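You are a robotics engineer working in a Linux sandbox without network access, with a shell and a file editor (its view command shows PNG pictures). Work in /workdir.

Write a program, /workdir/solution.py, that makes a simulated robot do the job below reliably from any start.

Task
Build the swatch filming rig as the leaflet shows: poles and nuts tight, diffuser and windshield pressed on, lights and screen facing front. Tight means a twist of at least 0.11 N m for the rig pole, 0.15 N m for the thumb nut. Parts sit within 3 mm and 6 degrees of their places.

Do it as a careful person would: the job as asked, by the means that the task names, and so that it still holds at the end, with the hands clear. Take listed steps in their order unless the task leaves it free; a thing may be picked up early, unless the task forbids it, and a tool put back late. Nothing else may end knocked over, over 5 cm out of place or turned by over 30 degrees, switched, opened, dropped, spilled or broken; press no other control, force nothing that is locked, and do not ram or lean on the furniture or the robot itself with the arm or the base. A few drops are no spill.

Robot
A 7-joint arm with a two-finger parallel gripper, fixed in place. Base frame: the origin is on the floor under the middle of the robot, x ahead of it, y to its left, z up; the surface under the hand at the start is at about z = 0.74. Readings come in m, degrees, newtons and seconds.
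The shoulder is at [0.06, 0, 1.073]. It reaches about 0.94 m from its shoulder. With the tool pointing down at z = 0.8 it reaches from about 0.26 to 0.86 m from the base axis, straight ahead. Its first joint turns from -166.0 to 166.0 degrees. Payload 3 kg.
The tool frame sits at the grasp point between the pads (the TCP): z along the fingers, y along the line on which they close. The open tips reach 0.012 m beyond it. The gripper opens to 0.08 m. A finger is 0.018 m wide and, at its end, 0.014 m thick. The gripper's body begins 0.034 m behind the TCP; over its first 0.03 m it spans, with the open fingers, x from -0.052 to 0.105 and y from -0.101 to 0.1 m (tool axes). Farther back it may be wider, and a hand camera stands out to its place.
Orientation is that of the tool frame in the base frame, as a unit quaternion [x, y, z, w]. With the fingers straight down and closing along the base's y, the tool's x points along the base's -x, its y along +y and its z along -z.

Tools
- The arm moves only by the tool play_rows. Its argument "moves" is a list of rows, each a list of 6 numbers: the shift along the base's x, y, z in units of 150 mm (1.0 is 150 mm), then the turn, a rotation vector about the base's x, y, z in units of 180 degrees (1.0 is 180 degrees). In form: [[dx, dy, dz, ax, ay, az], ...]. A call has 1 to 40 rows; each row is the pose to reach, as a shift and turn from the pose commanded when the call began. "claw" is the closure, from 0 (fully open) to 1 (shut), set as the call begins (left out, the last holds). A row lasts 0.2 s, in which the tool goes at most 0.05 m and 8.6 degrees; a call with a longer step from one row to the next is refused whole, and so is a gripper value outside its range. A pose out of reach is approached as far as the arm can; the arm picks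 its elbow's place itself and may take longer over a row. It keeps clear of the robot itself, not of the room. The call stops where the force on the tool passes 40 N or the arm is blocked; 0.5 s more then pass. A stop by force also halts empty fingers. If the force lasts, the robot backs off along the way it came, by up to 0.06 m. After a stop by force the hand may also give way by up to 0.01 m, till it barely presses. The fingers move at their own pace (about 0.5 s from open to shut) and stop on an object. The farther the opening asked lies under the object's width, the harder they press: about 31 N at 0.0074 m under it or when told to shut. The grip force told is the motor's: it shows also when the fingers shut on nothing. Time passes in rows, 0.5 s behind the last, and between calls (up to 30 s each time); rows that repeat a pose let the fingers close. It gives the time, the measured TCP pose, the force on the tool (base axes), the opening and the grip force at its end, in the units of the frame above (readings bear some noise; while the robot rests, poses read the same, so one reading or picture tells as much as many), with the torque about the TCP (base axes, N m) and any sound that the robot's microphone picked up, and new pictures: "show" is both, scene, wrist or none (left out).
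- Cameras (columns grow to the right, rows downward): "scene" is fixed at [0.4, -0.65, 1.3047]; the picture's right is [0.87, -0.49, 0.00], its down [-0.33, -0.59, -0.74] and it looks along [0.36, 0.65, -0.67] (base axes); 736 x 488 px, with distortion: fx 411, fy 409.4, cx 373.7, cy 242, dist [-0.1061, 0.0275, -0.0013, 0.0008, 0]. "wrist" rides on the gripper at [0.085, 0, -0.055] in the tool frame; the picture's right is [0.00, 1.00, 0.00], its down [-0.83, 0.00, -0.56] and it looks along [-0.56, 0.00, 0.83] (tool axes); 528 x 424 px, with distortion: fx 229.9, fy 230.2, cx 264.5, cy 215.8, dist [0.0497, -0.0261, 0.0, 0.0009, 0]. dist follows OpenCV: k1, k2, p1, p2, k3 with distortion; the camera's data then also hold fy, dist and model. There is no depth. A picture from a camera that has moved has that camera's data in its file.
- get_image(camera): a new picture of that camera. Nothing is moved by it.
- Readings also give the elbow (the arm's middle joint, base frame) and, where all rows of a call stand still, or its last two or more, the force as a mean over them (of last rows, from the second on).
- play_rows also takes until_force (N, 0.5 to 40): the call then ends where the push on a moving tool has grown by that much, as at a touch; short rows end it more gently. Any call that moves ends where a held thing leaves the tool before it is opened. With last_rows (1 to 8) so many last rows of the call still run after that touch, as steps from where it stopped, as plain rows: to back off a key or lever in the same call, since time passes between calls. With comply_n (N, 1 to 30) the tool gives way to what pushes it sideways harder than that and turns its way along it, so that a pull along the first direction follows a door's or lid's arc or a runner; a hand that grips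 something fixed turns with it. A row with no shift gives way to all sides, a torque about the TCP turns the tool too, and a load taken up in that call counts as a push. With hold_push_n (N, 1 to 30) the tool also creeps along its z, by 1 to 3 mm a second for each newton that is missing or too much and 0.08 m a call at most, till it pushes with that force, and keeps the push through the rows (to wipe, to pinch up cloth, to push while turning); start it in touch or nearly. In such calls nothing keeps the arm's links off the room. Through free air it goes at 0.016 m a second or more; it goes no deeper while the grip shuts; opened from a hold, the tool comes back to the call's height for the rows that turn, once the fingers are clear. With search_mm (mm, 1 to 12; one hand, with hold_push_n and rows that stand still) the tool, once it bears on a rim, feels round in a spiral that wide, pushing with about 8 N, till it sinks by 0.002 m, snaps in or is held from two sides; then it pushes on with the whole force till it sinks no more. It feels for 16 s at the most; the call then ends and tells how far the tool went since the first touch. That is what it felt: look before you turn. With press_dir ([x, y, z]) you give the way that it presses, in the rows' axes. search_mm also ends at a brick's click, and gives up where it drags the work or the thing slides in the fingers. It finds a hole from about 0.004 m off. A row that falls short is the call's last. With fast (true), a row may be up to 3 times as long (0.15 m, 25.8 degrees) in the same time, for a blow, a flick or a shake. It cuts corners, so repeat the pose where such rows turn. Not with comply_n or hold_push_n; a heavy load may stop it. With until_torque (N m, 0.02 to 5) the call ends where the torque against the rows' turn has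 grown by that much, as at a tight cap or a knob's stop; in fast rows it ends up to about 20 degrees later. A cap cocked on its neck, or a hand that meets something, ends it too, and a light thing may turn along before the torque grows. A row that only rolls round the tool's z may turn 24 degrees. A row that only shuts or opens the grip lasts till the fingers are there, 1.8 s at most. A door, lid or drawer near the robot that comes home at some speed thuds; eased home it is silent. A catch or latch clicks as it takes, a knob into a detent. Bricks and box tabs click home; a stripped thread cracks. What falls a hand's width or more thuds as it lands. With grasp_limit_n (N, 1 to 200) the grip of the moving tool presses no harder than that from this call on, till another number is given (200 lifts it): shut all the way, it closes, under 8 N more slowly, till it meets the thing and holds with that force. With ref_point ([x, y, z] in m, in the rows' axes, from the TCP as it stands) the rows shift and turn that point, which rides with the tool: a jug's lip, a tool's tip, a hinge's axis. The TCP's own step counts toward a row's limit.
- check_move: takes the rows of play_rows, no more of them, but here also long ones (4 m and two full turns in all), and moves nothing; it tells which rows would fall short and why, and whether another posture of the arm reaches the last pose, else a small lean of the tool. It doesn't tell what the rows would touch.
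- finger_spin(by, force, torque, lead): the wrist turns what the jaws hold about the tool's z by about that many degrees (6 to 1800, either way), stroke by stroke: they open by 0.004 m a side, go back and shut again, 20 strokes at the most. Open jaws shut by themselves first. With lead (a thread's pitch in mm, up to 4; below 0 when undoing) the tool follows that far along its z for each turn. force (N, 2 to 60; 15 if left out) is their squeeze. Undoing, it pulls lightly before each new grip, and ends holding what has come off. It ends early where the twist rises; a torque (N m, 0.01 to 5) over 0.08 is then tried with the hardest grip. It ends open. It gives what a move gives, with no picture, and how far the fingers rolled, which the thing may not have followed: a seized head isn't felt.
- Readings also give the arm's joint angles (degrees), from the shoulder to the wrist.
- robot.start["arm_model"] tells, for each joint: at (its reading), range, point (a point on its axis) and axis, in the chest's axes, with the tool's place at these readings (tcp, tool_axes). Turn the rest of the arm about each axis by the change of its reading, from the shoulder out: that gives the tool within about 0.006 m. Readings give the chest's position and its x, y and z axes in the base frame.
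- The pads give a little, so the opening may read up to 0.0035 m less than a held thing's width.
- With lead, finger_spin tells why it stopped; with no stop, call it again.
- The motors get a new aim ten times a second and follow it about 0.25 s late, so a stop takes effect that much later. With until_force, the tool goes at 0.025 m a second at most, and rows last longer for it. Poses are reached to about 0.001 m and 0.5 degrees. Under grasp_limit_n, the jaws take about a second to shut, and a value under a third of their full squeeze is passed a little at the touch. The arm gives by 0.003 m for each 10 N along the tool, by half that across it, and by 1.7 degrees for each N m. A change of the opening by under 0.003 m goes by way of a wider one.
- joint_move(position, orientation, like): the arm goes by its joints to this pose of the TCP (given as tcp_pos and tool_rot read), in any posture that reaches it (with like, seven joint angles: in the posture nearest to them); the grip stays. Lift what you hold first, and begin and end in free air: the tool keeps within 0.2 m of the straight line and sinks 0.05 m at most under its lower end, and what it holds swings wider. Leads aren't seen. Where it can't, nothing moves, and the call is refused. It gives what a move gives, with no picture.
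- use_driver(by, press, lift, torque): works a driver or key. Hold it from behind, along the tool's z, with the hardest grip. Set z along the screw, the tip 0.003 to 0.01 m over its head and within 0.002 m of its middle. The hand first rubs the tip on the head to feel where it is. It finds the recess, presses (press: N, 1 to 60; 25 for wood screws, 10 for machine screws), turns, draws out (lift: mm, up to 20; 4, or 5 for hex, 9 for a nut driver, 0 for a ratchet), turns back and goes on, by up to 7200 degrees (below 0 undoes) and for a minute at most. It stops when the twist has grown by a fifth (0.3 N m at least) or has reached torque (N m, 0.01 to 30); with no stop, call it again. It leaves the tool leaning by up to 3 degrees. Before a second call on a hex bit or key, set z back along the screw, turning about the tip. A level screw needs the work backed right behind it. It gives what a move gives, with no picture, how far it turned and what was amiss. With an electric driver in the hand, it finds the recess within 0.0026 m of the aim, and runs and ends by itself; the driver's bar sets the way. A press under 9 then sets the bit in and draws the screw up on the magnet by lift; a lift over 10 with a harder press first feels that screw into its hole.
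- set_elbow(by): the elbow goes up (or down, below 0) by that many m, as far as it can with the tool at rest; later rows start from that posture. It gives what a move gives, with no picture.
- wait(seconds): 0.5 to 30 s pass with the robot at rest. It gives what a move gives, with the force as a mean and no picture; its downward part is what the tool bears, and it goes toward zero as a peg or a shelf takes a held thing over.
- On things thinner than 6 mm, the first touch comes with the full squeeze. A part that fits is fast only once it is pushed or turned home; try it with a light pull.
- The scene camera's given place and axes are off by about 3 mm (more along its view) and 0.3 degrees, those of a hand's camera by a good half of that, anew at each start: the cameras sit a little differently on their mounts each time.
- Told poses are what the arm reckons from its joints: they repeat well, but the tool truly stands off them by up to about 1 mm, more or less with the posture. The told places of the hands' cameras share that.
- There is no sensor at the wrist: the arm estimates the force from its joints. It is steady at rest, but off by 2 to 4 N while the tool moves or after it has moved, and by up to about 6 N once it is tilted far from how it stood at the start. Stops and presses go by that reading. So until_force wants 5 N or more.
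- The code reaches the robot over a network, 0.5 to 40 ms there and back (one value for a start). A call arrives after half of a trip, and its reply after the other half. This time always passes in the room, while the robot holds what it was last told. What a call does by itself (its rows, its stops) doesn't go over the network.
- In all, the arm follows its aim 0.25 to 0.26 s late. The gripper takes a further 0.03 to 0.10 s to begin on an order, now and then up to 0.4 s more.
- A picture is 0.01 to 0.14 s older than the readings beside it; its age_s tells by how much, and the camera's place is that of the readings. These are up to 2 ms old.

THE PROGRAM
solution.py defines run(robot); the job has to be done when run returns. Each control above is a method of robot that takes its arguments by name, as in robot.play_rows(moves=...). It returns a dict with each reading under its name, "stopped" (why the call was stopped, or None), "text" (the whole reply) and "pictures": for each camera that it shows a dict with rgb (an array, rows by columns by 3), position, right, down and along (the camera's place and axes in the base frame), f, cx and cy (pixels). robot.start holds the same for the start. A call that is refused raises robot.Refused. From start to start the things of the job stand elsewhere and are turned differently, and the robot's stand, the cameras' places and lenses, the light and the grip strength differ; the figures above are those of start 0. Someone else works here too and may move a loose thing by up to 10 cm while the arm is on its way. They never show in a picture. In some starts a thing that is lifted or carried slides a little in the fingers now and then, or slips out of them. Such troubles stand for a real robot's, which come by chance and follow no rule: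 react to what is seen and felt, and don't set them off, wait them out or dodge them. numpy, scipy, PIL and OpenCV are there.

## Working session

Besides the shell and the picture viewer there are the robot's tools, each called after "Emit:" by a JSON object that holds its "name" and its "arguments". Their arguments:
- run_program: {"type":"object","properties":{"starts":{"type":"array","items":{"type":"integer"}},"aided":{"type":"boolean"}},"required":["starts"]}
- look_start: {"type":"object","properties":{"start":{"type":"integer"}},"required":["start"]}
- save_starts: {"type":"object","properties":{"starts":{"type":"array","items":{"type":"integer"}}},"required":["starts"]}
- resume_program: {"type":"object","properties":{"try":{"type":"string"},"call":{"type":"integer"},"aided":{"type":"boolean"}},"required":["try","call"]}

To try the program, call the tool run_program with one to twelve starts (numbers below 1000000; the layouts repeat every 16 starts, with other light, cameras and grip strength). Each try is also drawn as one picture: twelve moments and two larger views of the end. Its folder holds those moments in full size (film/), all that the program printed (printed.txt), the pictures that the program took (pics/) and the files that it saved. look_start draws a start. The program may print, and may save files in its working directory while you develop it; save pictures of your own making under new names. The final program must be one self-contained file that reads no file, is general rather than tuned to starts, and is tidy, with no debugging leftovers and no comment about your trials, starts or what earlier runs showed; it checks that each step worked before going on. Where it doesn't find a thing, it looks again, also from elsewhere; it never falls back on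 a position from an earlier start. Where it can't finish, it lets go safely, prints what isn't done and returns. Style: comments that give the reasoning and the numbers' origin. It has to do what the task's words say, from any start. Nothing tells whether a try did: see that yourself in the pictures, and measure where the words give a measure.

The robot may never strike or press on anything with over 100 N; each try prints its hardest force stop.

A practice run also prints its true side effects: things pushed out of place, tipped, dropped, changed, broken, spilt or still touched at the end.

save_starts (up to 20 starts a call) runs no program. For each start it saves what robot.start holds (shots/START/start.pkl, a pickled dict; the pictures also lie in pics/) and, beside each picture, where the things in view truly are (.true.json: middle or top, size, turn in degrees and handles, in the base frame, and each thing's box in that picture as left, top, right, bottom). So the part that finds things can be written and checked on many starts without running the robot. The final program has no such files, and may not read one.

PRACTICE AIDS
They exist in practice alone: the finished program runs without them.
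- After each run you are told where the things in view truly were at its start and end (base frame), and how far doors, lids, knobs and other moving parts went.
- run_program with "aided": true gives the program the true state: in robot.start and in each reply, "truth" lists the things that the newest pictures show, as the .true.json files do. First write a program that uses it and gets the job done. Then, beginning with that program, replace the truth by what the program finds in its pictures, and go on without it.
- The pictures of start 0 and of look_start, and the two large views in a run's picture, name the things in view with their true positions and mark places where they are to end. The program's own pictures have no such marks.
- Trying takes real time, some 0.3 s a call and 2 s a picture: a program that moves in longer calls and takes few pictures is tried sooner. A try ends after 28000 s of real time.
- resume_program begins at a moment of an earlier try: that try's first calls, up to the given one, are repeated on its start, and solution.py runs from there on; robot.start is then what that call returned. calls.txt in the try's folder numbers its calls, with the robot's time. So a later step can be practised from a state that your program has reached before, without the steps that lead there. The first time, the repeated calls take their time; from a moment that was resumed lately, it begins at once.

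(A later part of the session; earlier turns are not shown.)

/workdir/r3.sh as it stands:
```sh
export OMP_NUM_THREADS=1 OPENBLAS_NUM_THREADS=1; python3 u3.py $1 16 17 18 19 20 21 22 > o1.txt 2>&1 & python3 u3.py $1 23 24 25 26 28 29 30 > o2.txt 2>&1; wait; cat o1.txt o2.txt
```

```bash
cd /workdir && cat src/e_plan.py src/f_find.py
```

```text
# ----------------------------------------------------------------------------- planning

SLACK = 6.0         # room between each open finger and the part
BACK_OFF = 25.0     # the last stretch of an approach runs along the fingers
AMPLE = 25.0        # more clearance than this earns nothing
AWKWARD = 3.0       # a pick that costs more than this has little room or is near a joint's end

Grasps = namedtuple("Grasps", "poses width cost")
Transfer = namedtuple("Transfer", "cost grasp width nudge gap posture target")


def opening(width):
    return int(min(FULL_GAP, round(width + 2 * SLACK)))


@functools.cache
def grasps_of(kind):
    """Tool poses in a part's frame: every grip from all round its closing axis, at several depths."""
    pad = np.array([(x, 0, z) for x in spread(-8, 8, 2) for z in spread(-5, 11, 2)])
    found = []
    for grip in kind.grips:
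        sides = [side for across in (Z, np.cross(Z, grip.axis)) for side in (across, -across)]
        poses = []
        for tilt, anchor in itertools.product(np.arange(0, 360, 7.5), grip.anchors):
            ahead = turn(grip.axis, tilt)[:3, 2]
            lifts = [0 * Z] + [by * up for up in sides if dot(up, ahead) < -0.55 for by in (3, 6, 8.5, 11)]
            for lift, closing in itertools.product(lifts, (grip.axis, -grip.axis)):
                poses.append(shift(anchor + lift - 3 * ahead))
                poses[-1][:3, :3] = np.stack([np.cross(closing, ahead), closing, ahead], 1)
        poses = np.array(poses)
        hand = hand_shape(round(grip.width))
        poses = poses[gaps_to(poses, hand.bounds[2:], kind.points).min(1) > 1.9]
        pressed = [kind.distance(carry_each(poses, pad + side * (grip.width / 2 - 1.2) * Y).transpose(0, 2, 1)) < 0
                   for side in (-1, 1)]
        cover = np.min(np.sum(pressed, 2), 0)
        cover = cover / cover.max()
        found += [(pose, grip.width, grip.cost + 3 * (1 - share) ** 2)
                  for pose, share in zip(poses, cover) if share > 0.3]
    return Grasps(*map(np.array, zip(*found)))


def gaps_to(poses, bounds, points):
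    """How far the points keep from each of the boxes that ride on each pose (up to a few cm)."""
    gaps = np.full((len(poses), len(bounds)), 2 * AMPLE, np.float32)
    middles, halves = bounds.mean(1).astype(np.float32), (bounds[:, 1] - bounds[:, 0]).astype(np.float32) / 2
    points = points.astype(np.float32)
    for first in range(0, len(poses), 24):
        part = poses[first:first + 24]
        back = inv(part).astype(np.float32)
        centres, extents = carry_each(part, middles), np.abs(part[:, :3, :3]) @ halves.T + AMPLE + 6
        lows, highs = (centres - extents).min(0).T, (centres + extents).max(0).T
        for k, (middle, half) in enumerate(zip(middles, halves)):
            near = points[((points > lows[k]) & (points < highs[k])).all(1)]
            if len(near):
                excess = np.abs(carry_each(back, near) - middle[:, None]) - half[:, None]
                gaps[first:first + 24, k] = excess.max(1).min(1)
    return gaps


def thinned(points, step):
    return points[np.unique((points // step).astype(int), axis=0, return_index=True)[1]]


class Room:
    """What the arm has to keep clear of: the table, the bodies on it and the walls."""

    def __init__(self, kinematics, bodies, borders, clutter=np.zeros((0, 3))):
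        # Any border of the table is taken for a wall, unless the robot stands beyond it.
        self.kinematics, self.borders = kinematics, borders
        self.walls = [(normal, offset) for normal, offset in borders if offset > 0]
        points = np.concatenate([body.points for body in bodies] + [clutter])
        self.points = thinned(points[np.argsort(-points[:, 2])], 5)

    def box_gaps(self, poses, shape):
        corners = carry_each(poses, shape.corners).reshape(len(poses), 3, -1, 8)
        gaps = gaps_to(poses, shape.bounds, self.points)
        for normal, offset in self.walls:
            gaps = np.minimum(gaps, offset - np.einsum("c,ncbk->nbk", normal, corners).max(2))
        return gaps, corners[:, 2].min(2) - TABLE

    def clearance(self, poses, postures, gap, held=None):
        """The room to spare about hand and arm, after allowing for how well each bit is known."""
        gaps, heights = self.box_gaps(poses, hand_shape(gap))
        # The fingers are near what was measured, so less will do for them, and least under their tips.
        beside = gaps_to(shift(8 * Z) @ poses, hand_shape(gap).bounds[:4], self.points)
        spare = [3 * beside.min(1) - 4, 25 * (np.minimum(gaps, heights)[:, :4].min(1) - 1.2),
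                 gaps[:, 4:].min(1) - 6, 2.5 * heights[:, 4:].min(1) - 10]
        centres, radii = self.kinematics.balls(postures)
        high = self.points[self.points[:, 2] > (centres[..., 2] - radii).min() - AMPLE]
        if len(high):
            spare.append((KDTree(high).query(centres, distance_upper_bound=100)[0] - radii).min(1))
        spare += [(offset - centres @ normal - radii).min(1) for normal, offset in [(-Z, -TABLE), *self.walls]]
        if held is not None:
            spare.append(np.min(self.box_gaps(poses @ held.pose, held.shape), (0, 2)) - 2)
        return np.minimum(np.min(spare, 0), AMPLE)

    def costs(self, poses, gap):
        """How awkward it is to open or shut the fingers at each pose, and the postures for it."""
        costs, postures = np.full(len(poses), np.inf), np.zeros((len(poses), 7))
        tilt = angle(poses[:, :3, 2], -Z)
        lowest = (poses[:, 2, :3] @ hand_shape(gap).corners.T).min(1) + poses[:, 2, 3]
        left = np.flatnonzero((tilt < 76) & (lowest > TABLE + 1.2))
        if len(left):
            postures[left], ease = self.kinematics.inverse(poses[left])
            left, ease = left[ease > 0.2], ease[ease > 0.2]
        spare = np.full(len(left), AMPLE)
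        for back, up in ((0, 0), (BACK_OFF, 0), (BACK_OFF, 50)):
            if len(left):
                there = shift(up * Z) @ poses[left] @ shift(-back * Z)
                near, easy = self.kinematics.follow(there, postures[left])
                ease, spare = np.minimum(ease, easy), np.minimum(spare, self.clearance(there, near, gap))
                keep = (ease > 0.2) & (spare > 0)
                left, ease, spare = left[keep], ease[keep], spare[keep]
        if len(left):
            camera_low = np.maximum(-poses[left, 2, 0], 0)
            costs[left] = (4 * (1 - np.minimum(ease, 1)) ** 2 + 4 * (1 - spare / AMPLE) ** 3 + 6 * np.exp(-spare / 3)
                           + 0.5 * (tilt[left] / 45) ** 2 + camera_low)
        return costs, postures

    def grasp_costs(self, kind, pose, loose, upright=False, span=0):
        """For each grasp of a part at a pose: its cost, and the best tool pose and posture among those alike."""
        grasps = grasps_of(kind)
        poses = pose @ kind.alike[:, None] @ grasps.poses
        costs, postures = np.full(poses.shape[:2], np.inf), np.zeros(poses.shape[:2] + (7,))
        usable = np.abs(poses[..., 2, 1]) < 0.05 if loose else np.ones(poses.shape[:2], bool)
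        if upright:
            usable &= (poses[..., 2, 2] < -0.999) & (norm(grasps.poses[:, :2, 3]) < 0.1)
        for width in set(grasps.width):
            chosen = usable & (grasps.width == width)
            costs[chosen], postures[chosen] = self.costs(poses[chosen], opening(max(width, span)))
        best = costs.argmin(0), np.arange(costs.shape[1])
        return costs[best] + grasps.cost / 2, poses[best], postures[best]

    def free_spots(self, radius, count=3):
        """Roomy places on the table at a handy distance, the best first."""
        spots = np.mgrid[-200:900:20, -900:900:20].reshape(2, -1).T.astype(float)
        distance = norm(spots - self.kinematics.shoulder[:2])
        free, open_above = (KDTree(points[:, :2]).query(spots)[0]
                            for points in (self.points, self.points[self.points[:, 2] > TABLE + 40]))
        inside = np.min([offset - spots @ normal[:2] for normal, offset in self.borders], 0)
        worth = np.minimum(free, radius + 40) + np.minimum(open_above, 190) / 2 - np.abs(distance - 560) / 3
        worth[(inside < radius + 25) | (free < 0.6 * radius + 15) | (free > 200) | (distance < 360)] = -np.inf
        chosen = []
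        while len(chosen) < count and np.isfinite(worth.max()):
            chosen.append(spots[worth.argmax()])
            worth[norm(spots - chosen[-1]) < 110] = -np.inf
        return chosen

    def viewpoint(self, target, views, gap, others, elevations=(35, 55)):
        """The tool pose and posture from which a look at some points adds most to the given views."""
        last, middle = views[-1], target.mean(0)
        eye = carry(inv(last.carrier), last.eye)
        sideways = unit(np.cross(middle - self.kinematics.shoulder, Z))
        poses = np.array([
            shift(middle - distance * (turn(Z, yaw) @ turn(Y, elevation))[:3, 0]) @ turn(sideways, outward)
            @ turn(Z, yaw + askew) @ turn(Y, min(elevation - 45, 0)) @ DOWN @ shift(-eye)
            for distance, elevation, yaw, askew, outward
            in itertools.product((150, 200, 260, 340), elevations, range(0, 360, 20), (-25, 0, 25), (0, 25))])

        def knowledge(eyes):
            # Left and right edges check each other, so a picture tells most about the sideways direction.
            level = unit(np.cross(eyes - middle, Z))
            axes = np.stack([level, np.cross(level, unit(eyes - middle)) / 2.5], 2)
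            return axes @ axes.transpose(0, 2, 1) / (100 + norm(eyes - middle))[:, None, None] ** 2

        eyes = carry_each(poses, eye[None])[..., 0]
        known = knowledge(np.array([view.eye for view in views])).sum(0)
        shown = last.sees(carry(last.carrier, carry_each(inv(poses), target).transpose(0, 2, 1)), margin=15).mean(1)
        costs = np.log(np.einsum("nii->n", inv(known + knowledge(eyes))[:, :2, :2])) + 4 * (1 - shown)
        postures, ease = self.kinematics.inverse(poses)
        costs += 2 * (1 - np.minimum(ease, 1)) ** 2 + np.abs(postures[:, 4]) / 200
        best = np.inf, None
        for k in np.argsort(costs):
            if costs[k] < best[0] and ease[k] > 0.2 and self.clearance(poses[[k]], postures[[k]], gap)[0] >= AMPLE:
                hidden = np.any([other.blocks(eyes[k], target + 5 * unit(eyes[k] - target), 0) for other in others], 0)
                best = min(best, (costs[k] + 4 * hidden.mean(), k))
        return None if best[1] is None else (poses[best[1]], postures[best[1]])

    def route(self, start, start_posture, end, end_posture, gap, held=None):
        """The lowest clear way between two poses, as (pose, posture) stops for moves by the joints."""
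        def raised(pose, posture, level):
            inward = unit((self.kinematics.shoulder - pose[:3, 3]) * (X + Y))
            poses = np.array([shift((level - pose[2, 3]) * Z + by * inward) @ pose for by in (0, 30, 60, 100, -50)])
            postures, ease = self.kinematics.follow(poses, posture)
            return [(p, q) for p, q, e in zip(poses, postures, ease) if e > 0.15 and level > pose[2, 3] + 10][:1]

        best = -np.inf, None
        for level in np.arange(min(start[2, 3], end[2, 3]), TABLE + 560, 40):
            stops = [(start, start_posture), *raised(start, start_posture, level),
                     *raised(end, end_posture, level), (end, end_posture)]
            path = np.concatenate([np.linspace(a, b, 2 + int(np.abs((b - a) / [1, 1, 2, 1, 3, 3, 6]).max() / 1.2))
                                   for (_, a), (_, b) in zip(stops, stops[1:])])
            poses = self.kinematics.forward(path)[0]
            spare = self.clearance(poses, path, gap, held)
            # Near its ends a way can't have more room than the ends have.
            wanted = np.min([np.full(len(path), AMPLE - 5)] + [
                spare[k] - 3 + 0.15 * norm(poses[:, :3, 3] - poses[k, :3, 3]) for k in (0, -1)], 0)
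            margin = (spare - wanted).min()
            if margin >= 0:
                return stops[1:]
            if margin > best[0] and spare.min() > min(spare[0], spare[-1], 3) - 3:
                best = margin, stops[1:]
        return best[1]


def plan_transfer(room, later_room, part, goal, upright, aside=False):
    """The next pick on the cheapest way to a goal.

    That way leads over the table if one grasp won't do for both ends, or if the part is only to
    be put aside until later_room has come about.
    """
    kind, regrasp = part.shape, 3.0
    grasps = grasps_of(kind)
    place = later_room.grasp_costs(kind, goal, False, upright)[0]
    picks = [(np.eye(4), 0, *room.grasp_costs(kind, part.pose, True))]
    if picks[0][2].min() > AWKWARD:
        picks += [(by, span, *room.grasp_costs(kind, part.pose @ by, True, span=span)) for by, span in kind.rough]

    def transfers(onward, target):
        for nudge, span, costs, poses, postures in picks[:1 if target is None else None]:
            k = (costs + onward).argmin()
            yield Transfer((costs + onward)[k] + bool(span), inv(part.pose @ nudge) @ poses[k], grasps.width[k],
                           nudge, opening(max(grasps.width[k], span)), postures[k], target)

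    best, stages = next(transfers(place + (np.inf if aside else 0), None)), []
    choices = [[part.pose @ nudge for nudge, *_ in picks[1:] if not aside]] + [
        [shift(*spot, 0) @ turn(Z, yaw) @ kind.resting(up)
         for yaw in range(0, 360 // (len(kind.alike) if up[2] else 1), 30)]
        for spot, up in itertools.product(room.free_spots(kind.radius), kind.steady)]
    for poses in choices:
        if best.cost <= min(pick[2].min() for pick in picks) + place.min() + regrasp + 1.5:
            break
        for pose in poses:
            if room.box_gaps(pose[None], kind)[0].min() > 12:
                down = room.grasp_costs(kind, pose, True)[0]
                again = down if later_room is room else later_room.grasp_costs(kind, pose, True)[0]
                stages.append((pose, down, again, (again + place).min() + regrasp))
        for pose, down, again, onward in stages:
            onward = min(onward, *[(again + other[1]).min() + regrasp + other[3] for other in stages])
            best = min(best, *transfers(down + onward, pose), key=lambda option: option.cost)
    return best


# ----------------------------------------------------------------------------- finding things

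CELL = 5.0
STAND = 270.0               # how far the robot's own dark stand reaches
SEEN, SURE = 0.36, 0.5      # ratings from which a thing counts as seen, and as seen for sure


def likeness(tone, *paints):
    misfit = np.min([dot(off, off) for off in ((tone - PAINTS[paint][0]) / PAINTS[paint][1] for paint in paints)], 0)
    return (1 / (1 + misfit ** 3)).astype(np.float32)


def rate(body, views, others, shifts=np.zeros((1, 3))):
    """From 0 to 1, how well the pictures show a body's edges and paints if it is moved by each shift."""
    others = [other for other in others if other is not body]
    edges = Edges(body, views, others, 6 + np.ceil(norm(shifts).max() / 2))
    if not edges.count:
        return np.zeros(len(shifts))
    weight = np.where(edges.outer, 1, 0.3)
    sharp = weight @ edges.support(edges.across @ shifts.T / edges.pixel[:, None]) / (weight.sum() + 2)
    shape, alike = body.shape, [np.zeros((2, len(shifts)))]
    some = np.flatnonzero(shape.paints)[::len(shape.points) // 120 + 1]
    for view in views:
        eye = carry(inv(body.pose), view.eye)
        seen = some[dot(shape.normals[some], unit(eye - shape.points[some])) > 0.35]
        points = carry(body.pose, shape.points[seen] - 0.5 * shape.normals[seen])
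        shown = ~shape.blocks(eye, shape.points[seen], -0.3) & view.sees(points, others)
        alike += [likeness(view.sample(points[shown & (shape.paints[seen] == paint), None] + shifts, view.tone), paint)
                  for paint in set(shape.paints[seen[shown]])]
    return sharp * np.sqrt(np.concatenate(alike).mean(0))


def yaw_sector(kind, up):
    """The turn about the vertical after which a resting part looks the same again; 0 if it is round."""
    alike = sum(dot(pose[:3, :3] @ up, up) > 0.999 for pose in kind.alike)
    return 360 / alike if alike < ROUND else 0


def best_views(body, views, others, count):
    """The views that show most of a body, and from as many sides as may be."""
    points = body.points[::len(body.points) // 12]
    sights = np.array([view.eye - body.middle for view in views])
    worth = np.array([view.sees(points, others).mean() * view.focal[0] for view in views]) / (norm(sights) + 150)
    chosen = []
    while len(chosen) < count and worth.max() > 0:
        chosen.append(views[worth.argmax()])
        worth *= np.minimum(norm(unit(sights) - unit(sights[worth.argmax()])) / 0.5, 1)
    return chosen


class Search:
    """Looks for parts on a stretch of the table, in several pictures at once."""

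    def __init__(self, views, centre, reach, borders=()):
        self.views, self.borders, self.grid = views, borders, table_grid(centre, reach)
        self.painted = functools.cache(
            lambda view, paints: np.dstack([likeness(view.tone, *paints) * view.unhidden, view.unhidden]))

    def spots(self, part, others):
        """Yields places where the pictures agree on a patch of a part's paint, of about its size."""
        height = np.median(part.points[np.isin(part.shape.paints, part.shape.sought), 2]) - TABLE
        points, size = self.grid + height * Z, min(part.shape.radius, 60)
        alike, shown = sum(view.sample(points, self.painted(view, part.shape.sought)) for view in self.views).T
        allowed = within(self.borders, points, 10) & (norm(points[..., :2]) > STAND)
        share = (alike / (shown + 0.7)).T ** 2 * allowed
        for other in others:
            near = norm(points - other.middle) < other.shape.radius + 8
            share[near] *= other.distance(points[near]) > 8
        patch = ndimage.gaussian_filter(share, size / 3 / CELL) - ndimage.gaussian_filter(share, 1.5 * size / CELL)
        patch *= allowed
        enough = max(patch.max() / 6, 0.003)
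        while patch.max() > enough:
            spot = points[np.unravel_index(patch.argmax(), patch.shape)]
            yield spot * (X + Y)
            patch[norm(points - spot) < max(0.7 * part.shape.radius, 28)] = 0

    def guess(self, shapes, pose, others):
        """The turn and shift of a pose in which the shapes' outlines hold most of their paint, and its score."""
        part = Body(shapes[0], pose)
        step = max(part.shape.radius / 9, 4)
        shifts = step * np.mgrid[-5:6, -5:6, :1].reshape(3, -1).T
        poses = np.array([nudged(pose, 0, yaw * Z, part.middle)
                          for yaw in spread(0, yaw_sector(part.shape, pose[2, :3]), 12)[:-1]])
        views, scores = best_views(part, self.views, others, 6), []
        for shape in shapes:
            points, a, b = shape.edges[:3, ::len(shape.edges[0]) // 40 + 1, 1]
            some = slice(None, None, len(shape.points) // 24 + 1)
            probes = np.r_[points + 1.2 * step * unit(a + b), (shape.points + 1.2 * step * shape.normals)[some],
                           (shape.points - 1.5 * shape.normals)[some]]
            sums = np.zeros((len(shifts), len(poses), 2, 2))
            for view in views:
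                eyes = carry_each(inv(poses), view.eye[None]).transpose(0, 2, 1)
                inside, hidden = (one.blocks(eyes, 2 * probes - eyes, 0) for one in (shape, part.shape))
                sides = np.stack([inside, ~inside], 1) & ((shape is part.shape) | ~hidden[:, None])
                moves = view.project(part.middle + shifts) - view.project(part.middle)
                pixels = view.project(carry_each(poses, probes).transpose(0, 2, 1)) + moves[:, None, None]
                sums += sides.astype(np.float32) @ read_off(self.painted(view, shape.sought), pixels)
            scores.append(sums[..., 0] / (sums[..., 1] + 20) @ [1, -1])
        by, which = np.unravel_index(np.argmax(np.mean(scores, 0)), scores[0].shape)
        return np.mean(scores, 0).max(), shift(shifts[by]) @ poses[which]

    def find(self, kind, others):
        """The best sighting of a part that is none of the others: its rating, the part and any holder."""
        best, found = 0.0, []
        for rest in kind.rests:
            # Once it is seen for sure, the other ways of resting need only be tried on that spot.
            sure, shapes = best > SURE, [kind] + [rest.holder] * bool(rest.holder)
            pose = kind.resting(rest.up, rest.height)
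            spots = [found[0].middle * (X + Y)] if sure else itertools.islice(self.spots(Body(kind, pose), others), 30)
            for some in itertools.batched(spots, 10):
                guesses = [self.guess(shapes, shift(spot) @ pose, others) for spot in some]
                guesses = [guess for guess in guesses if not overlaps(Body(kind, guess[1]), others, 0.25)]
                for self.score, guess in sorted(guesses, key=lambda guess: -guess[0])[:2]:
                    bodies = [Body(shape, guess) for shape in shapes]
                    rating = settle(bodies, best_views(bodies[0], self.views, others, 5), others)
                    self.log(kind, rest, guess, bodies, rating)
                    if rating > best + 0.03 * sure and not overlaps(bodies[0], others, 0.1):
                        best, found = rating, bodies
                if best > SURE:
                    break
        return best, found


def table_grid(centre, reach):
    steps = np.arange(-reach, reach + 1, CELL)
    return np.dstack(np.meshgrid(centre[0] + steps, centre[1] + steps, [TABLE], indexing="ij"))


def within(borders, points, margin):
    return np.all([points @ normal < offset - margin for normal, offset in [*borders, (-Z, 0)]], 0)


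def overlaps(part, others, share):
    points = part.points[::len(part.points) // 60]
    return any((other.distance(points) < -0.5).mean() > share for other in others
               if norm(other.middle - part.middle) < other.shape.radius + part.shape.radius)


def settle(bodies, views, others, reach=12):
    """Brings a resting part (with its holder) to the shift and turn that rate best; returns the rating."""
    part, kind = bodies[0], bodies[0].shape
    sector = yaw_sector(kind, part.pose[2, :3])
    step = min(350 / kind.radius, 12)
    yaws = [end + by * step for end in (0, 180)[:1 + (sector == 360)] for by in range(-2, 3)] if sector else [0]
    shifts = np.mgrid[-reach:reach + 1:2, -reach:reach + 1:2, :1].reshape(3, -1).T
    turned = [nudged(part.pose, 0, yaw * Z, part.middle) for yaw in yaws]
    ratings = np.array([sum(rate(Body(body.shape, pose), views, others, shifts) for body in bodies) for pose in turned])
    which, by = np.unravel_index(ratings.argmax(), ratings.shape)
    for body in bodies:
        body.pose = shift(shifts[by]) @ turned[which]
    fit(bodies, views, (3, 3, 0.3, 0, 0, 8 * bool(sector)), others, widths=(2, 1.5, 1.2))
    part.options = ratings.reshape(1 + (sector == 360), -1).max(1)
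    return np.mean([rate(body, views, [*others, *bodies]) for body in bodies])


def table_borders(views, leaflet, foot):
    """The table's edges as (outward normal, offset): where it darkens, square to the leaflet."""
    borders = []
    for by in range(0, 360, 90):
        out, along = turn(Z, bearing(leaflet.pose[:3, 0]) + by)[:3, :2].T
        offsets = max((body.points @ out).max() for body in (foot, leaflet)) + np.arange(0, 500, CELL)
        sideways = foot.middle @ along + spread(-500, 500, 20)
        lines = TABLE * Z + offsets[:, None, None] * out + sideways[:, None] * along
        drops, count = 0, 10
        for view in views:
            level, seen = view.sample(lines, view.tone)[..., 0], view.sees(lines, [leaflet])
            seen = seen[:-4] & seen[4:]
            drops, count = drops + (seen & (level[:-4] - level[4:] > 0.12)).sum(1), count + seen.sum(1)
        if (drops / count).max() > 0.3:
            borders.append((out, offsets[(drops / count).argmax() + 2]))
        print(by, (drops / count).max().round(2), end=" ")
    return borders


def other_things(views, bodies, borders):
    """Points in whatever else stands on the table: where no picture sees through to a plain surface."""
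    def busy(view):
        steps = cv2.morphologyEx(view.tone, cv2.MORPH_GRADIENT, np.ones((3, 3)))
        marked = (steps[..., 0] > 0.2) | (norm(view.tone[..., 1:]) > 0.14)
        known = view.silhouette(bodies)
        return np.dstack([cv2.morphologyEx(marked * (1 - known), cv2.MORPH_CLOSE, np.ones((13, 13))), 1 - known])

    grid = table_grid((400, 0), 1000)[::2, ::2]
    on_table = within(borders, grid, 30)
    images = [busy(view) * view.unhidden[..., None] for view in views]
    known = KDTree(np.concatenate([body.points for body in bodies]))
    # What stands on the table is unbroken from there up, so each level is sought over the last.
    filled, found = on_table, []
    for height in range(12, 320, 14):
        points = grid + height * Z
        taken, shown = np.moveaxis(sum(view.sample(points, image) for view, image in zip(views, images)), 2, 0)
        filled = on_table & ndimage.binary_dilation(filled, iterations=2) & (taken > 0.6 * shown + 0.6)
        filled[filled] = known.query(points[filled], distance_upper_bound=20)[0] > 15
        found.append(grid[filled] + (height + 7) * Z)
    return np.concatenate(found)
```

```bash
cd /workdir && cat src/g_build.py src/dev1.py u0.py u3.py; cat ed.py lg.sh sh.py
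```

```text
# ----------------------------------------------------------------------------- the work

PECKS = [(0, 0)] + [(0.9, by) for by in (0, 180, 60, 240, 120, 300)] + [
    (1.8, by + back) for by in (0, 30, 150, 60, 120, 90) for back in (0, 180)]


class Builder:
    def __init__(self, robot):
        self.robot, self.arm, self.kinematics = robot, Arm(robot), Kinematics(robot.start)
        self.mount = Mount(robot.start["pictures"]["wrist"], self.arm.pose)
        self.rig, self.loose, self.fixtures, self.rig_views = {}, [], [], []
        self.borders, self.clutter = [], np.zeros((0, 3))
        self.held, self.width = None, 0

    def bodies(self, *without):
        return [body for body in [*self.rig.values(), *self.loose, *self.fixtures] if body not in without]

    def room(self, *without):
        return Room(self.kinematics, self.bodies(*without), self.borders, self.clutter)

    def look(self):
        picture = self.robot.get_image(camera="wrist")["pictures"]["wrist"]
        riders = [Body(hand_in_view(round(self.arm.gap)), np.eye(4))] + [self.held] * bool(self.held)
        return View(picture, self.mount, self.arm.pose, [Body(b.shape, self.arm.pose @ b.pose) for b in riders])

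    def check(self, arrived):
        if self.held and self.arm.gap < max(self.width - 6, 1.2):
            kind, self.held = self.held.shape, None
            raise Trouble(f"the {kind.name} slipped out of the fingers")
        if not arrived:
            raise Trouble(f"the arm fell short ({self.arm.reply['stopped']})")

    def travel(self, pose, posture):
        arm = self.arm
        posture = self.kinematics.follow(pose, posture)[0][0]
        stops = self.room().route(arm.pose, arm.joints, pose, posture, round(arm.gap), self.held)
        if stops is None:
            raise Trouble("there is no clear way for the arm")
        for stop in stops:
            self.check(arm.swing(*stop))

    def move(self, pose, step=30.0, **options):
        self.check(self.arm.move(pose, step, **options))

    def look_again(self, body, views, **options):
        """One more picture of a body, from another side."""
        target = thinned(body.points, body.shape.radius / 2)
        stop = self.room().viewpoint(target, views, round(self.arm.gap), self.bodies(body), **options)
        if stop:
            self.travel(*stop)
        return self.look()

    def pick(self, part, plan):
        arm = self.arm

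        def tool(back=0.0, up=0.0):
            return shift(up * Z) @ part.pose @ plan.nudge @ plan.grasp @ shift(-back * Z)

        def measure(view):
            self.confirm(part, view)
            views.append(view)
            fit([part], views, (3, 3, 0.4, 0, 0, 3 * (len(part.shape.alike) < ROUND)), self.bodies())

        views, foreseen = [], self.look()
        foreseen.carrier, foreseen.covers = tool(BACK_OFF), [Body(hand_in_view(round(arm.gap)), tool(BACK_OFF))]
        measure(self.look_again(part, [foreseen]))
        arm.stay(gap=plan.gap)
        self.travel(tool(BACK_OFF, 50), plan.posture)
        measure(self.look())
        self.move(tool(BACK_OFF), 17)
        measure(self.look())
        arm.move(tool(), 4, until_force=8)
        measure(self.look())
        arm.move(tool())
        for _ in range(3):
            if arm.stay(2, gap=0, grasp_limit_n=60):
                break
        if not max(plan.width - 4.5, 1.2) < arm.gap < plan.gap - 2 * SLACK + 2 + 6 * (plan.gap == FULL_GAP):
            self.let_go(plan.gap)
            raise Trouble(f"the fingers shut to {arm.gap:.1f} mm on the {part.shape.name}")
        # The pads centre and align the part; it keeps only its errors within their plane.
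        error = inv(arm.pose) @ tool()
        self.held = Body(part.shape, shift(error[:3, 3] * (X + Z)) @ turn(rotvec(error) * Y) @ inv(plan.grasp))
        self.width, self.bias = max(plan.width, arm.gap), np.zeros(6)
        self.loose.remove(part)
        self.bias = self.seen_in_hand(self.look())
        self.move(shift(35 * Z) @ arm.aim, 9)

    def seen_in_hand(self, view):
        """By how much the held part seems to be off its place in the hand, in the tool's axes."""
        hand, part = view.covers
        view.covers = [hand]
        moved = fit([Body(part.shape, hand.pose @ self.held.pose)], [view], (2, 0.3, 2, 0.2, 2, 0.2), self.bodies(),
                    hand.pose[:3, :3], hand.pose[:3, 3])[0]
        view.covers = [hand, part]
        return moved - self.bias

    def let_go(self, gap):
        arm, self.held = self.arm, None
        arm.stay(gap=gap)
        arm.move(arm.aim @ shift(-BACK_OFF * Z), 13)
        views = [self.look()]
        arm.move_by(50 * Z)
        return views + [self.look()]

    def aim_at(self, goal):
        """Of the turns in which the held part fits its goal, the handiest, with the arm's posture."""
        goals = goal @ self.held.shape.alike
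        costs, postures = self.room().costs(goals @ inv(self.held.pose), opening(self.width))
        if np.isinf(costs.min()):
            raise Trouble(f"the {self.held.shape.name} can't be placed as it is held")
        return goals[costs.argmin()], postures[costs.argmin()]

    def measure_rig(self):
        """Brings the whole rig into line with the pictures taken since it was last touched."""
        bodies, foot = list(self.rig.values()), self.rig["foot"]
        level = shift(*foot.pose[:2, 3], TABLE) @ turn(Z, bearing(foot.pose[:3, 0])) @ inv(foot.pose)
        for body in bodies:
            body.pose = level @ body.pose
        fit(bodies, self.rig_views, (3, 3, 0.4, 0, 0, 2), self.bodies())

    def insert(self, step):
        arm, foot = self.arm, self.rig["foot"]
        goal, posture = self.aim_at(foot.pose @ step.seat)
        seat = inv(foot.pose) @ goal
        out = goal[:3, 2] if step.kind is DIFFUSER else Z

        def tool(height):
            return shift(height * out) @ goal @ inv(self.held.pose)

        def height():
            return dot((arm.pose @ self.held.pose - goal)[:3, 3], out)

        self.travel(tool(step.entry + 45), posture)
        views = [self.look()]
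        self.move(tool(step.entry + 10))
        views.append(self.look())
        self.seen_in_hand(views[0]), self.seen_in_hand(views[1])
        self.rig_views += views
        self.measure_rig()
        guides = [self.rig[name] for name in step.guides]
        fit(guides, self.rig_views, (0.5, 0.5, 0.1, 0, 0, 0.5), self.bodies(), widths=(1.5, 1.2, 1))
        goal = guides[0].pose @ inv(guides[0].seat) @ seat
        # A part that lands on the rim is tried again a little to the side; sliding it would drag the rig.
        across = np.cross(out, arm.pose[:3, 1])
        for count, (radius, direction) in enumerate(PECKS):
            aside = shift(radius * turn(out, direction)[:3, :3] @ across)
            self.move(aside @ tool(step.entry + 2.5), 4)
            arm.move(aside @ tool(-6), 1.2, until_force=6)
            self.check(True)
            self.note("down", goal)
            if height() < step.entry - 1.3:
                break
        else:
            raise Trouble(f"the {step.name} stopped {height():.1f} mm short of its seat")
        if step.torque:
            self.screw(step, goal)
        elif step.kind is not DIFFUSER:
            arm.move_by(-(height() + 6) * out, 1.2, until_force=10)
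            self.note("home", goal)
        self.rig_views = self.let_go(opening(self.width))
        self.note("left", goal)
        part = self.rig[step.name] = Body(step.kind, goal)
        part.seat = seat
        self.rig_views.append(self.look_again(part, self.rig_views))
        self.measure_rig()
        fit([Body(step.kind, part.pose)], self.rig_views, (2, 2, 2, 2, 2, 2), self.bodies(part))

    def screw(self, step, goal):
        arm = self.arm
        for by in (100, 100, 40) * (step.name == "left pole") + (1500,) * 6:
            arm.take(self.robot.finger_spin(by=by, force=20, torque=step.torque, lead=1.0))
            arm.aim = arm.pose
            self.note("spin", goal)
            if arm.reply["stopped"]:
                break

    def set_down(self, target):
        arm, kind = self.arm, self.held.shape
        target, posture = self.aim_at(target)
        tool = target @ inv(self.held.pose)
        self.travel(shift(45 * Z) @ tool, posture)
        self.seen_in_hand(self.look())
        self.move(shift(8 * Z) @ tool, 15)
        arm.move_by(-8.5 * Z, 1, until_force=5)
        self.note("set", target)
        self.loose.append(Body(kind, target))
        self.let_go(opening(self.width))

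    def do(self, step):
        while step.name not in self.rig:
            goal = self.rig["foot"].pose @ step.seat
            parts = [part for part in self.loose if part.shape is step.kind]
            plans = [plan_transfer(room, room, part, goal, bool(step.torque))
                     for part in parts for room in [self.room(part)]]
            part, plan = min(zip(parts, plans), key=lambda option: option[1].cost)
            if np.isinf(plan.cost):
                raise Trouble(f"the hand can't get at the {step.name} or its place")
            self.pick(part, plan)
            self.insert(step) if plan.target is None else self.set_down(plan.target)

import pickle,time,traceback,os
np.set_printoptions(precision=2,suppress=True,linewidth=200)
KINDS={k.name:k for k in list(globals().values()) if isinstance(k,Kind)}
SHAPES={n:k for n,k in list(globals().items()) if isinstance(k,Shape) and n.isupper()}
NAME={id(k):n for n,k in SHAPES.items()}
def brief(r):
    skip=('joint angles','elbow','chest','joints allow','tool_rot','moment','grip_force')
    return ' | '.join(l[:110] for l in r['text'].split('\n') if not l.startswith(skip)).replace('wrist_force','F').replace('finger_gap','gap').replace('tcp_pos','p').replace('the force on the tool changed by as much as was asked; the commanded pose now lies on the','FORCE')
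class Spy:
    def __init__(s,robot): s.r=robot; s.start=robot.start; s.Refused=robot.Refused; s.n=0; s.truth=robot.start.get('truth') or []; s.pic=None
    def __getattr__(s,n):
        def call(**k):
            s.n+=1; r=getattr(s.r,n)(**k)
            if n=='get_image': s.truth=r.get('truth') or []; s.pic=r['pictures'][k['camera']]
            elif r['stopped'] or 'heard' in r['text'] or 'reach' in r['text']: print('   !',s.n,n,brief(r))
            return r
        return call
def true_body(t):
    k=KINDS[t['name']]; return Body(k,shift(1000*np.array(t['centre']))@turn(Z,t['yaw'])@shift(-k.middle))
_fit=fit
def fit(bodies,views,*a,**k):
    m,s=_fit(bodies,views,*a,**k); print('   fit',[NAME[id(b.shape)] for b in bodies][:2],len(views),m,'sd',np.sqrt(np.diag(inv(s)))); return m,s
class Dev(Builder):
    foot=property(lambda s:s.rig.get("foot"))
    def look(s):
        v=super().look(); c=dict(s.robot.pic); c.update(n=s.robot.n,tool=s.arm.pose,gap=s.arm.gap,truth=s.robot.truth,mount=s.mount.told@s.mount.error,held=s.held and (NAME[id(s.held.shape)],s.held.pose),bodies=[(NAME[id(b.shape)],b.pose) for b in s.bodies()] if s.foot else [])
        pickle.dump(c,open('shots.pkl','ab'))
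        if s.held:
            b=Body(s.held.shape,s.arm.pose@s.held.pose); t=s.near(b)
            if t: print('   look',s.robot.n,'held true-est (tool axes)',(1000*np.array(t['centre'])-b.middle)@s.arm.pose[:3,:3],'tilt',t['tilt'],'est %.0f'%angle(b.pose[:3,2],Z),'gap',s.arm.gap)
        return v
    def near(s,b):
        T=[t for t in s.robot.truth if t['name']==b.shape.name]
        return min(T,key=lambda t:norm(1000*np.array(t['centre'])-b.middle)) if T else None
    def note(s,tag,goal):
        if s.held: s.kind=s.held.shape; print('  ',tag,s.robot.n,'part-goal',*difference(goal,s.arm.pose@s.held.pose),brief(s.arm.reply))
        if tag in('home','down','set'): s.look()
        if tag=='spin': print('   ',s.arm.joints,s.arm.reply['grip_force'])
        if tag!='spin':
            b=Body(s.kind,goal); t=s.near(b); f=s.near(s.foot)
            if t: print('  ',tag,'true-goal',1000*np.array(t['centre'])-b.middle,t['yaw'],t['tilt'],f and ('foot',1000*np.array(f['centre'])-s.foot.middle,f['yaw'],f['tilt']))
    def confirm(s,part,view):
        t=s.near(part)
        if t and 5<norm(1000*np.array(t['centre'])-part.middle)<120: part.pose=true_body(t).pose; raise Trouble('moved')
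    def pick(s,part,plan):
        T=part.pose@plan.grasp; print(' pick',part.shape.name,s.robot.n,'cost %.1f tilt %.0f w %.0f'%(plan.cost,angle(T[:3,2],-Z),plan.width),plan.grasp[:3,3],plan.posture.round(),plan.target is not None and plan.target[:3,3],time.ctime()[11:19])
        super().pick(part,plan)
    def travel(s,pose,posture):
        n=s.robot.n; super().travel(pose,posture); print('   travel',s.robot.n-n,'legs',pose[:3,3],s.arm.joints)
    def save(s):
        pickle.dump(dict(n=s.robot.n,told=s.mount.told,error=s.mount.error,rig={n:(NAME[id(b.shape)],b.pose,b.seat) for n,b in s.rig.items()},loose=[(NAME[id(b.shape)],b.pose) for b in s.loose],fix=[(NAME[id(b.shape)],b.pose) for b in s.fixtures],borders=s.borders,clutter=s.clutter,aim=s.arm.aim,kin=s.kinematics.__dict__),open('state%d.pkl'%s.robot.n,'wb'))
    def restore(s,p):
        d=pickle.load(open(p,'rb')); s.robot.n=d['n']; s.mount.told,s.mount.error=d['told'],d['error']; s.arm.aim=d['aim']; s.kinematics.__dict__=d['kin']
        for n,(k,p,q) in d['rig'].items(): s.rig[n]=Body(SHAPES[k],p); s.rig[n].seat=q
        s.loose=[Body(SHAPES[n],p) for n,p in d['loose']]; s.fixtures=[Body(SHAPES[n],p) for n,p in d['fix']]; s.borders,s.clutter=d['borders'],d['clutter']
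    def fake_survey(s):
        W=pickle.load(open('/workdir/worlds2.pkl','rb')); T=[t for t in s.robot.truth if t['name'] in KINDS]
        i=min(W,key=lambda i:sum(min([norm(Body(SHAPES[n],p).middle-1000*np.array(t['centre'])) for n,p in W[i][0] if SHAPES[n] is KINDS[t['name']]]) for t in T)); print('layout',i)
        B=[Body(SHAPES[n],p) for n,p in W[i][0]]; s.borders=W[i][1]
        s.rig['foot']=[b for b in B if b.shape is FOOT][0]; s.foot.seat=np.eye(4); s.loose=[b for b in B if isinstance(b.shape,Kind) and b is not s.foot]; s.fixtures=[b for b in B if not isinstance(b.shape,Kind)]
        V=[]; f=s.foot.middle; b=bearing(f)
        for z,ys in((1060,(180,90,0,-90)),(900,(-90,0,90,180))):
            for y in ys:
                T=shift(*(f[:2]*min(1,640/norm(f[:2]))),z)@turn(Z,b+y)@DOWN; q,e=s.kinematics.inverse(T)
                if e[0]>0.05: Builder.travel(s,T,q[0]); V.append(s.look())
        calibrate([s.foot],V); s.rig_views=V[-4:]; print('mount',s.mount.error[:3,3],rotvec(s.mount.error),s.foot.pose[:3,3])
def run(robot):
    robot=Spy(robot)
    if RESUME: robot.start={**pickle.load(open('/workdir/shots/0/start.pkl','rb')),**{k:v for k,v in robot.start.items() if k!='pictures'}}
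    b=Dev(robot)
    try:
        b.restore(RESUME) if RESUME else b.fake_survey()
        for step in STEPS:
            if step.name in b.rig or step.name in SKIP: continue
            b.save(); print('STEP',step.name,robot.n,b.arm.reply['t'],time.ctime()[11:19],flush=True)
            for k in range(3):
                try: b.do(step); break
                except Trouble as t:
                    print('TROUBLE',t)
                    if str(t)!='moved': raise
    except Exception: print(traceback.format_exc())
    print(' '*2500)
RESUME=None; SKIP=()
from devlib import *; import time,os
from mont import mont,up
PARTS=['a_geom','b_parts','c_view','d_arm','e_plan']+(['f_find'] if os.path.exists('src/f_find.py') else [])
G=load(*PARTS); globals().update(G)
np.set_printoptions(precision=2,suppress=True,linewidth=200)
KINDS={k.name:k for k in G.values() if isinstance(k,Kind)}
SHAPES={n:k for n,k in G.items() if isinstance(k,Shape) and n.isupper()}
NAME={id(k):n for n,k in SHAPES.items()}
W2=pickle.load(open('worlds2.pkl','rb'))
def world(i): return [Body(SHAPES[n],p) for n,p in W2[i%16][0]]
def survey(st,cal=True):
    S=loadall(SURV[st]); V=[]; m=None
    for c in S:
        if c['tag']=='scene': v=View(c,Mount(c,np.eye(4)),np.eye(4))
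        else:
            T=told_pose(dict(tcp_pos=c['tcp'],tool_rot=c['rot'])); m=m or Mount(c,T); v=View(c,m,T,[Body(hand_in_view(80),T)])
        v.tag=c['tag']; v.truth=c['truth']; V.append(v)
    if cal:
        p=f'/tmp/mount{st}.npy'
        if os.path.exists(p): m.error[:]=np.load(p)
        else: calibrate([b for b in world(st) if b.shape is FOOT],[v for v in V if v.tag in('high','low')]); np.save(p,m.error)
    return V
def build_views(run):
    out=[]
    for c in loadall(f'runs/{run.replace("_","_start")}/shots.pkl'):
        m=Mount(c,c['tool']); m.told=c['mount']
        cov=[Body(hand_in_view(round(c['gap'])),c['tool'])]+([Body(SHAPES[c['held'][0]],c['tool']@c['held'][1])] if c['held'] else [])
        v=View(c,m,c['tool'],cov); v.n=c['n']; v.truth=c['truth']; v.bodies=[Body(SHAPES[n],p) for n,p in c['bodies']]; v.held=c['held'] and cov[1]; out.append(v)
    return out
def face(v,pose,o,ex,ey,xr,yr,s=6,grid=10,gamma=.6):
    A,B=np.meshgrid(np.arange(xr[0],xr[1],1/s),np.arange(yr[1],yr[0],-1/s))
    P=carry(pose,np.array(o)+A[...,None]*ex+B[...,None]*ey)
    im=(np.clip(cv2.remap(v.rgb,v.project(P),None,cv2.INTER_CUBIC)*.85,0,1)**gamma*255).astype(np.uint8)
    for x in range(int(np.ceil(xr[0]/grid))*grid,xr[1],grid):
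        for y in range(int(np.ceil(yr[0]/grid))*grid,yr[1],grid): cv2.drawMarker(im,(int((x-xr[0])*s),int((yr[1]-y)*s)),(0,255,0),0,4)
        cv2.putText(im,str(x),(int((x-xr[0])*s)-8,12),0,0.35,(0,255,255))
    for y in range(int(np.ceil(yr[0]/grid))*grid,yr[1],grid): cv2.putText(im,str(y),(0,int((yr[1]-y)*s)+4),0,0.35,(0,255,255))
    return im
from u0 import *
ORDER=[FOOT,RING_LIGHT,BAR,LEAFLET_PICTURE,PHONE,FILL_LIGHT,FILTER,NUT,NUT,WINDSHIELD,MICROPHONE,REMOTE,EMPTY_HOLDER,DIFFUSER,BATTERY,POLE,POLE]
def err(b,B):
    if b.shape is LEAFLET_PICTURE: t=[t for t in B if t.shape is LEAFLET][0]; return norm((t.pose-b.pose)[:2,3])/2,norm(rotvec(inv(t.pose)@b.pose))
    c=[t for t in B if t.shape is (REMOTE_HOLDER if b.shape is EMPTY_HOLDER else b.shape)]
    if not c: return -1,0
    t=min(c,key=lambda t:norm(t.middle-b.middle)); return norm(t.middle-b.middle),min(norm(rotvec(inv(t.pose@a)@b.pose)) for a in b.shape.alike)
if __name__=='__main__':
  for st in map(int,sys.argv[2:]):
    A=survey(st); V=[v for v in A if v.tag in('start','around','high')]; B=world(st); known=[]
    S=Search(V,[b for b in B if b.shape is FOOT][0].middle,650); t=time.time(); out=f'{st}: '
    for k in ORDER:
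        L=[]; S.log=lambda kind,rest,pose,bodies,r:L.append(([id(x) for x in kind.rests].index(id(rest)),S.score,r,err(Body(kind,pose),B),err(bodies[0],B),bodies[0].options))
        r,bs=S.find(k,known); e=err(bs[0],B) if bs else (999,0)
        if k is LEAFLET_PICTURE: leaflet=Body(LEAFLET,bs[0].pose); fit([bs[0],leaflet],V,(2,2,1,0,0,1.5),known); known.append(leaflet); bo=S.borders=table_borders(V,leaflet,known[0])
        else: known+=bs
        ok=[i for i,l in enumerate(L) if l[4][0]<8 and l[4][1]<50]; bad=max([l[2] for l in L if l[4][0]>=20]+[0])
        out+='%s %.0f'%(NAME[id(k)][:4].lower(),100*r)+(' BAD%.0f'%(100*bad) if bad>r-.15 else '')+(f' rank{ok[:1]}' if ok[:1]!=[0] else '')+(' ERR %.1f %.0f°'%e+str([('%.2f'%l[1],'%.2f'%l[2],round(l[4][0])) for l in L][:6]).replace("'",'')*(e[0]>8) if e[0]>4 or e[1]>(8 if k is not MICROPHONE else 46) else '')+(' flip%.0f'%(100*np.ptp(bs[0].options)) if bs and k in(FOOT,PHONE,FILL_LIGHT) and np.ptp(bs[0].options)<.1 else '')+', '
    t1=time.time(); vis=[v for v in A if v.tag.startswith('visit')]; key=lambda v:dot(v.eye,leaflet.pose[:3,0]); V+=[min(vis,key=key),max(vis,key=key)]
    cl=other_things(V,known,bo)
    print(out,'%.0fs %.0fs'%(t1-t,time.time()-t1),[(round(wrap(bearing(n)-bearing(leaflet.pose[:3,0]))),round(o-dot(n,leaflet.pose[:3,3]))) for n,o in bo],len(cl),flush=True)
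    pickle.dump(([(NAME[id(b.shape)],b.pose) for b in known],bo,cl),open(f'/tmp/found{st}.pkl','wb'))
def sub(p,*pairs):
    p='/workdir/src/'+p+'.py'; s=open(p).read()
    for a,b in zip(pairs[::2],pairs[1::2]):
        if isinstance(a,tuple):
            i=s.index(a[0]); j=s.index(a[1],i) if a[1] else len(s); s=s[:i]+b+s[j:]
        else:
            assert s.count(a)==1,(p,a,s.count(a)); s=s.replace(a,b)
    open(p,'w').write(s)
# usage: lg.sh run_start from to [grep]
sed -n "/$2/,/$3/p" runs/$(echo $1 | sed 's/_/_start/')/printed.txt | grep -v '^  File\|^    [a-z~^ ]\|^ *$' | grep -E "${4:-.}" | sed 's/  */ /g; s/ sd .*//; s/t: [0-9.]* | p: [^|]*| //; s/F: [^|]*| mean force/mF/; s/stopped in row/row/; s/FORCE ro/FORCE/; s/array//; s/\(gap [0-9]*\..\)[0-9]*/\1/' | cut -c1-${5:-170}
import sys,glob
from devlib import *; from mont import mont,up
ims=[]
for a in sys.argv[2:]:
    r,ns=a.split(':'); S={c['n']:c for c in loadall(glob.glob(f'runs/{r.replace("_","_start")}/shots.pkl')[0])}
    for n in ns.split(','):
        c=S[min(S,key=lambda k:abs(k-int(n)))]; im=np.ascontiguousarray(c['rgb']); cv2.putText(im,f"{r}:{c['n']}",(4,16),0,0.5,(0,255,0)); ims.append(im)
mont(ims,'pics/a.png',int(sys.argv[1]),0.7)
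```

```bash
cd /workdir && sed -i 's/\*(e\[0\]>8) if/*int(e[0]>8) if/' u3.py && sed -i 's/(drops \/ count).max() > 0.3:/(drops \/ count).max() > 0.45:/' src/f_find.py && time sh r3.sh x
```

```text
0 0.24 90 0.62 180 0.68 270 0.82 16: foot 76 flip5, ring 65, bar 71, leaf 74, phon 56, fill 59 rank[4], filt 51, nut 77, nut 75, wind 73, micr 70, remo 57, empt 55, diff 69 rank[2], batt 48 BAD37, pole 78, pole 75,  37s 2s [(90, 205), (-180, 505), (-90, 582)] 5850
0 0.2 90 0.68 180 0.7 270 0.94 17: foot 75 flip7, ring 59 BAD46, bar 71 ERR 1.4 180°, leaf 72 BAD72 rank[] ERR 44.7 1°[(0.40, 0.72, 45), (0.35, 0.72, 45)], phon 49, fill 59 rank[2], filt 48, nut 69, nut 68, wind 63, micr 63, remo 45 ERR 3.2 14°, empt 50, diff 63, batt 55 BAD55 ERR 269.6 7°[(0.70, 0.48, 1), (0.69, 0.48, 1), (0.71, 0.48, 1), (0.58, 0.48, 1), (0.55, 0.49, 1), (0.43, 0.55, 270)], pole 69, pole 68,  37s 1s [(90, 220), (-180, 580), (-90, 575)] 4329
0 0.14 90 0.73 180 0.69 270 0.95 18: foot 68 flip4, ring 55, bar 65 ERR 2.1 180°, leaf 65, phon 45 ERR 5.1 0°, fill 52 rank[4], filt 43, nut 70, nut 70, wind 66, micr 57, remo 51, empt 32 rank[] ERR 8.5 88°[(0.55, 0.29, 13), (0.54, 0.32, 9)], diff 53 BAD53 rank[] ERR 422.0 5°[(0.27, 0.11, 600), (0.18, 0.53, 422)], batt 46 BAD33, pole 69, pole 59,  36s 1s [(90, 210), (-180, 550), (-90, 580)] 5167
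0 0.24 90 0.2 180 0.21 270 0.14 19: foot 77 flip6, ring 65 BAD55, bar 71, leaf 25 BAD25 rank[] ERR 28.7 32°[(0.44, 0.25, 29), (0.43, 0.20, 118), (0.33, 0.15, 128), (0.30, 0.16, 192), (0.42, 0.25, 29), (0.30, 0.14, 165)], phon 53, fill 61 rank[2], filt 47, nut 73, nut 69, wind 73, micr 53, remo 51 BAD44, empt 51, diff 71, batt 47 BAD33, pole 67, pole 64,  34s 1s [] 22269
0 0.19 90 0.76 180 0.7 270 0.96 20: foot 72 flip8, ring 61, bar 71, leaf 72 ERR 4.5 0°, phon 55, fill 60 rank[2], filt 48, nut 69, nut 69, wind 66, micr 61, remo 57, empt 46, diff 62, batt 51, pole 74, pole 38 BAD23 rank[] ERR 8.5 0°[(0.25, 0.38, 8), (0.22, 0.14, 372), (0.21, 0.15, 311), (0.18, 0.14, 309), (0.23, 0.13, 437), (0.20, 0.12, 389)],  36s 2s [(90, 220), (-180, 535), (-90, 582)] 6247
0 0.24 90 0.75 180 0.63 270 0.77 21: foot 72 flip8, ring 55 BAD46, bar 63, leaf 73, phon 40 rank[2], fill 54, filt 44, nut 69, nut 67, wind 70, micr 57, remo 46 BAD38, empt 48, diff 60 BAD50 rank[2], batt 43, pole 65, pole 63,  42s 2s [(90, 240), (-180, 510), (-90, 578)] 7172
0 0.21 90 0.82 180 0.79 270 0.88 22: foot 70 flip6, ring 63 BAD48, bar 75, leaf 73, phon 35 BAD35 rank[] ERR 20.8 178°[(0.31, 0.19, 145), (0.15, 0.06, 212), (0.15, 0.06, 217), (0.15, 0.04, 591), (0.30, 0.35, 21), (0.12, 0.03, 723)] flip2, fill 65, filt 53, nut 80, nut 75, wind 73, micr 67, remo 64, empt 58, diff 65 rank[2], batt 48 BAD45, pole 71, pole 31 BAD25 rank[] ERR 13.7 2°[(0.23, 0.13, 277), (0.23, 0.18, 360), (0.32, 0.31, 14), (0.25, 0.13, 277), (0.25, 0.10, 447), (0.19, 0.15, 257)],  42s 1s [(90, 220), (-180, 530), (-90, 580)] 3021
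0 0.27 90 0.8 180 0.74 270 0.95 23: foot 76 flip7, ring 65 BAD52, bar 74 rank[1], leaf 70, phon 54, fill 61, filt 54, nut 76, nut 72, wind 73, micr 54 rank[1], remo 55, empt 56, diff 47 BAD47 rank[] ERR 397.9 7°[(0.21, 0.05, 604), (0.19, 0.47, 398), (0.23, 0.05, 611), (0.17, 0.23, 579), (0.17, 0.06, 417), (0.15, 0.05, 644)], batt 51, pole 76, pole 69,  26s 1s [(90, 215), (-180, 530), (-90, 585)] 7320
0 0.23 90 0.77 180 0.33 270 0.4 24: foot 76 flip5, ring 66, bar 76, leaf 73, phon 59, fill 67, filt 55, nut 85, nut 81, wind 75, micr 69, remo 58, empt 59, diff 66 rank[2], batt 54, pole 74, pole 76 rank[4],  25s 1s [(90, 255)] 15735
0 0.23 90 0.31 180 0.19 270 0.21 25: foot 70 flip8, ring 61 BAD50, bar 69, leaf 22 BAD22 rank[] ERR 149.8 30°[(0.45, 0.22, 150), (0.43, 0.16, 222), (0.41, 0.21, 202), (0.34, 0.22, 153), (0.37, 0.20, 199), (0.35, 0.18, 220)], phon 53, fill 61, filt 27, nut 68, nut 65, wind 63, micr 65, remo 53 BAD39, empt 51, diff 66, batt 52, pole 43 BAD31 rank[1], pole 69 rank[4],  33s 1s [] 11166
0 0.2 90 0.71 180 0.75 270 0.94 26: foot 69 flip7, ring 58, bar 64, leaf 66 rank[4], phon 47, fill 53 rank[2], filt 43, nut 65, nut 64, wind 65, micr 57, remo 42, empt 44, diff 65 rank[2], batt 44 BAD33, pole 69, pole 61 rank[1],  40s 2s [(90, 215), (-180, 500), (-90, 590)] 11655
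0 0.29 90 0.8 180 0.83 270 0.93 28: foot 73 flip8, ring 62, bar 73, leaf 78, phon 57 rank[2] flip8, fill 60, filt 46, nut 71, nut 69, wind 67, micr 67, remo 53, empt 53, diff 58 rank[3], batt 54, pole 73, pole 72,  35s 2s [(90, 200), (-180, 530), (-90, 585)] 3139
0 0.27 90 0.52 180 0.62 270 0.6 29: foot 75 flip7, ring 63 BAD50, bar 69 rank[1], leaf 76, phon 48 rank[4] ERR 4.4 0° flip4, fill 61 ERR 4.0 1°, filt 45, nut 72, nut 69, wind 67, micr 67, remo 52, empt 54, diff 65 rank[3], batt 45 BAD35, pole 73, pole 68,  44s 2s [(90, 260), (-180, 460), (-90, 563)] 3511
0 0.16 90 0.87 180 0.74 270 0.95 30: foot 74 flip9, ring 58 BAD49, bar 66, leaf 73, phon 41 ERR 4.4 2°, fill 55, filt 47, nut 72, nut 56, wind 68, micr 65, remo 47 ERR 2.9 9°, empt 42 ERR 4.8 1°, diff 46 BAD46 rank[] ERR 414.8 1°[(0.25, 0.13, 722), (0.21, 0.46, 415), (0.21, 0.39, 342), (0.15, 0.28, 606), (0.25, 0.26, 1052), (0.23, 0.03, 652)], batt 57, pole 72, pole 67,  36s 2s [(90, 200), (-180, 545), (-90, 584)] 3597
real	4m35.088s
user	8m41.119s
sys	0m1.786s
```

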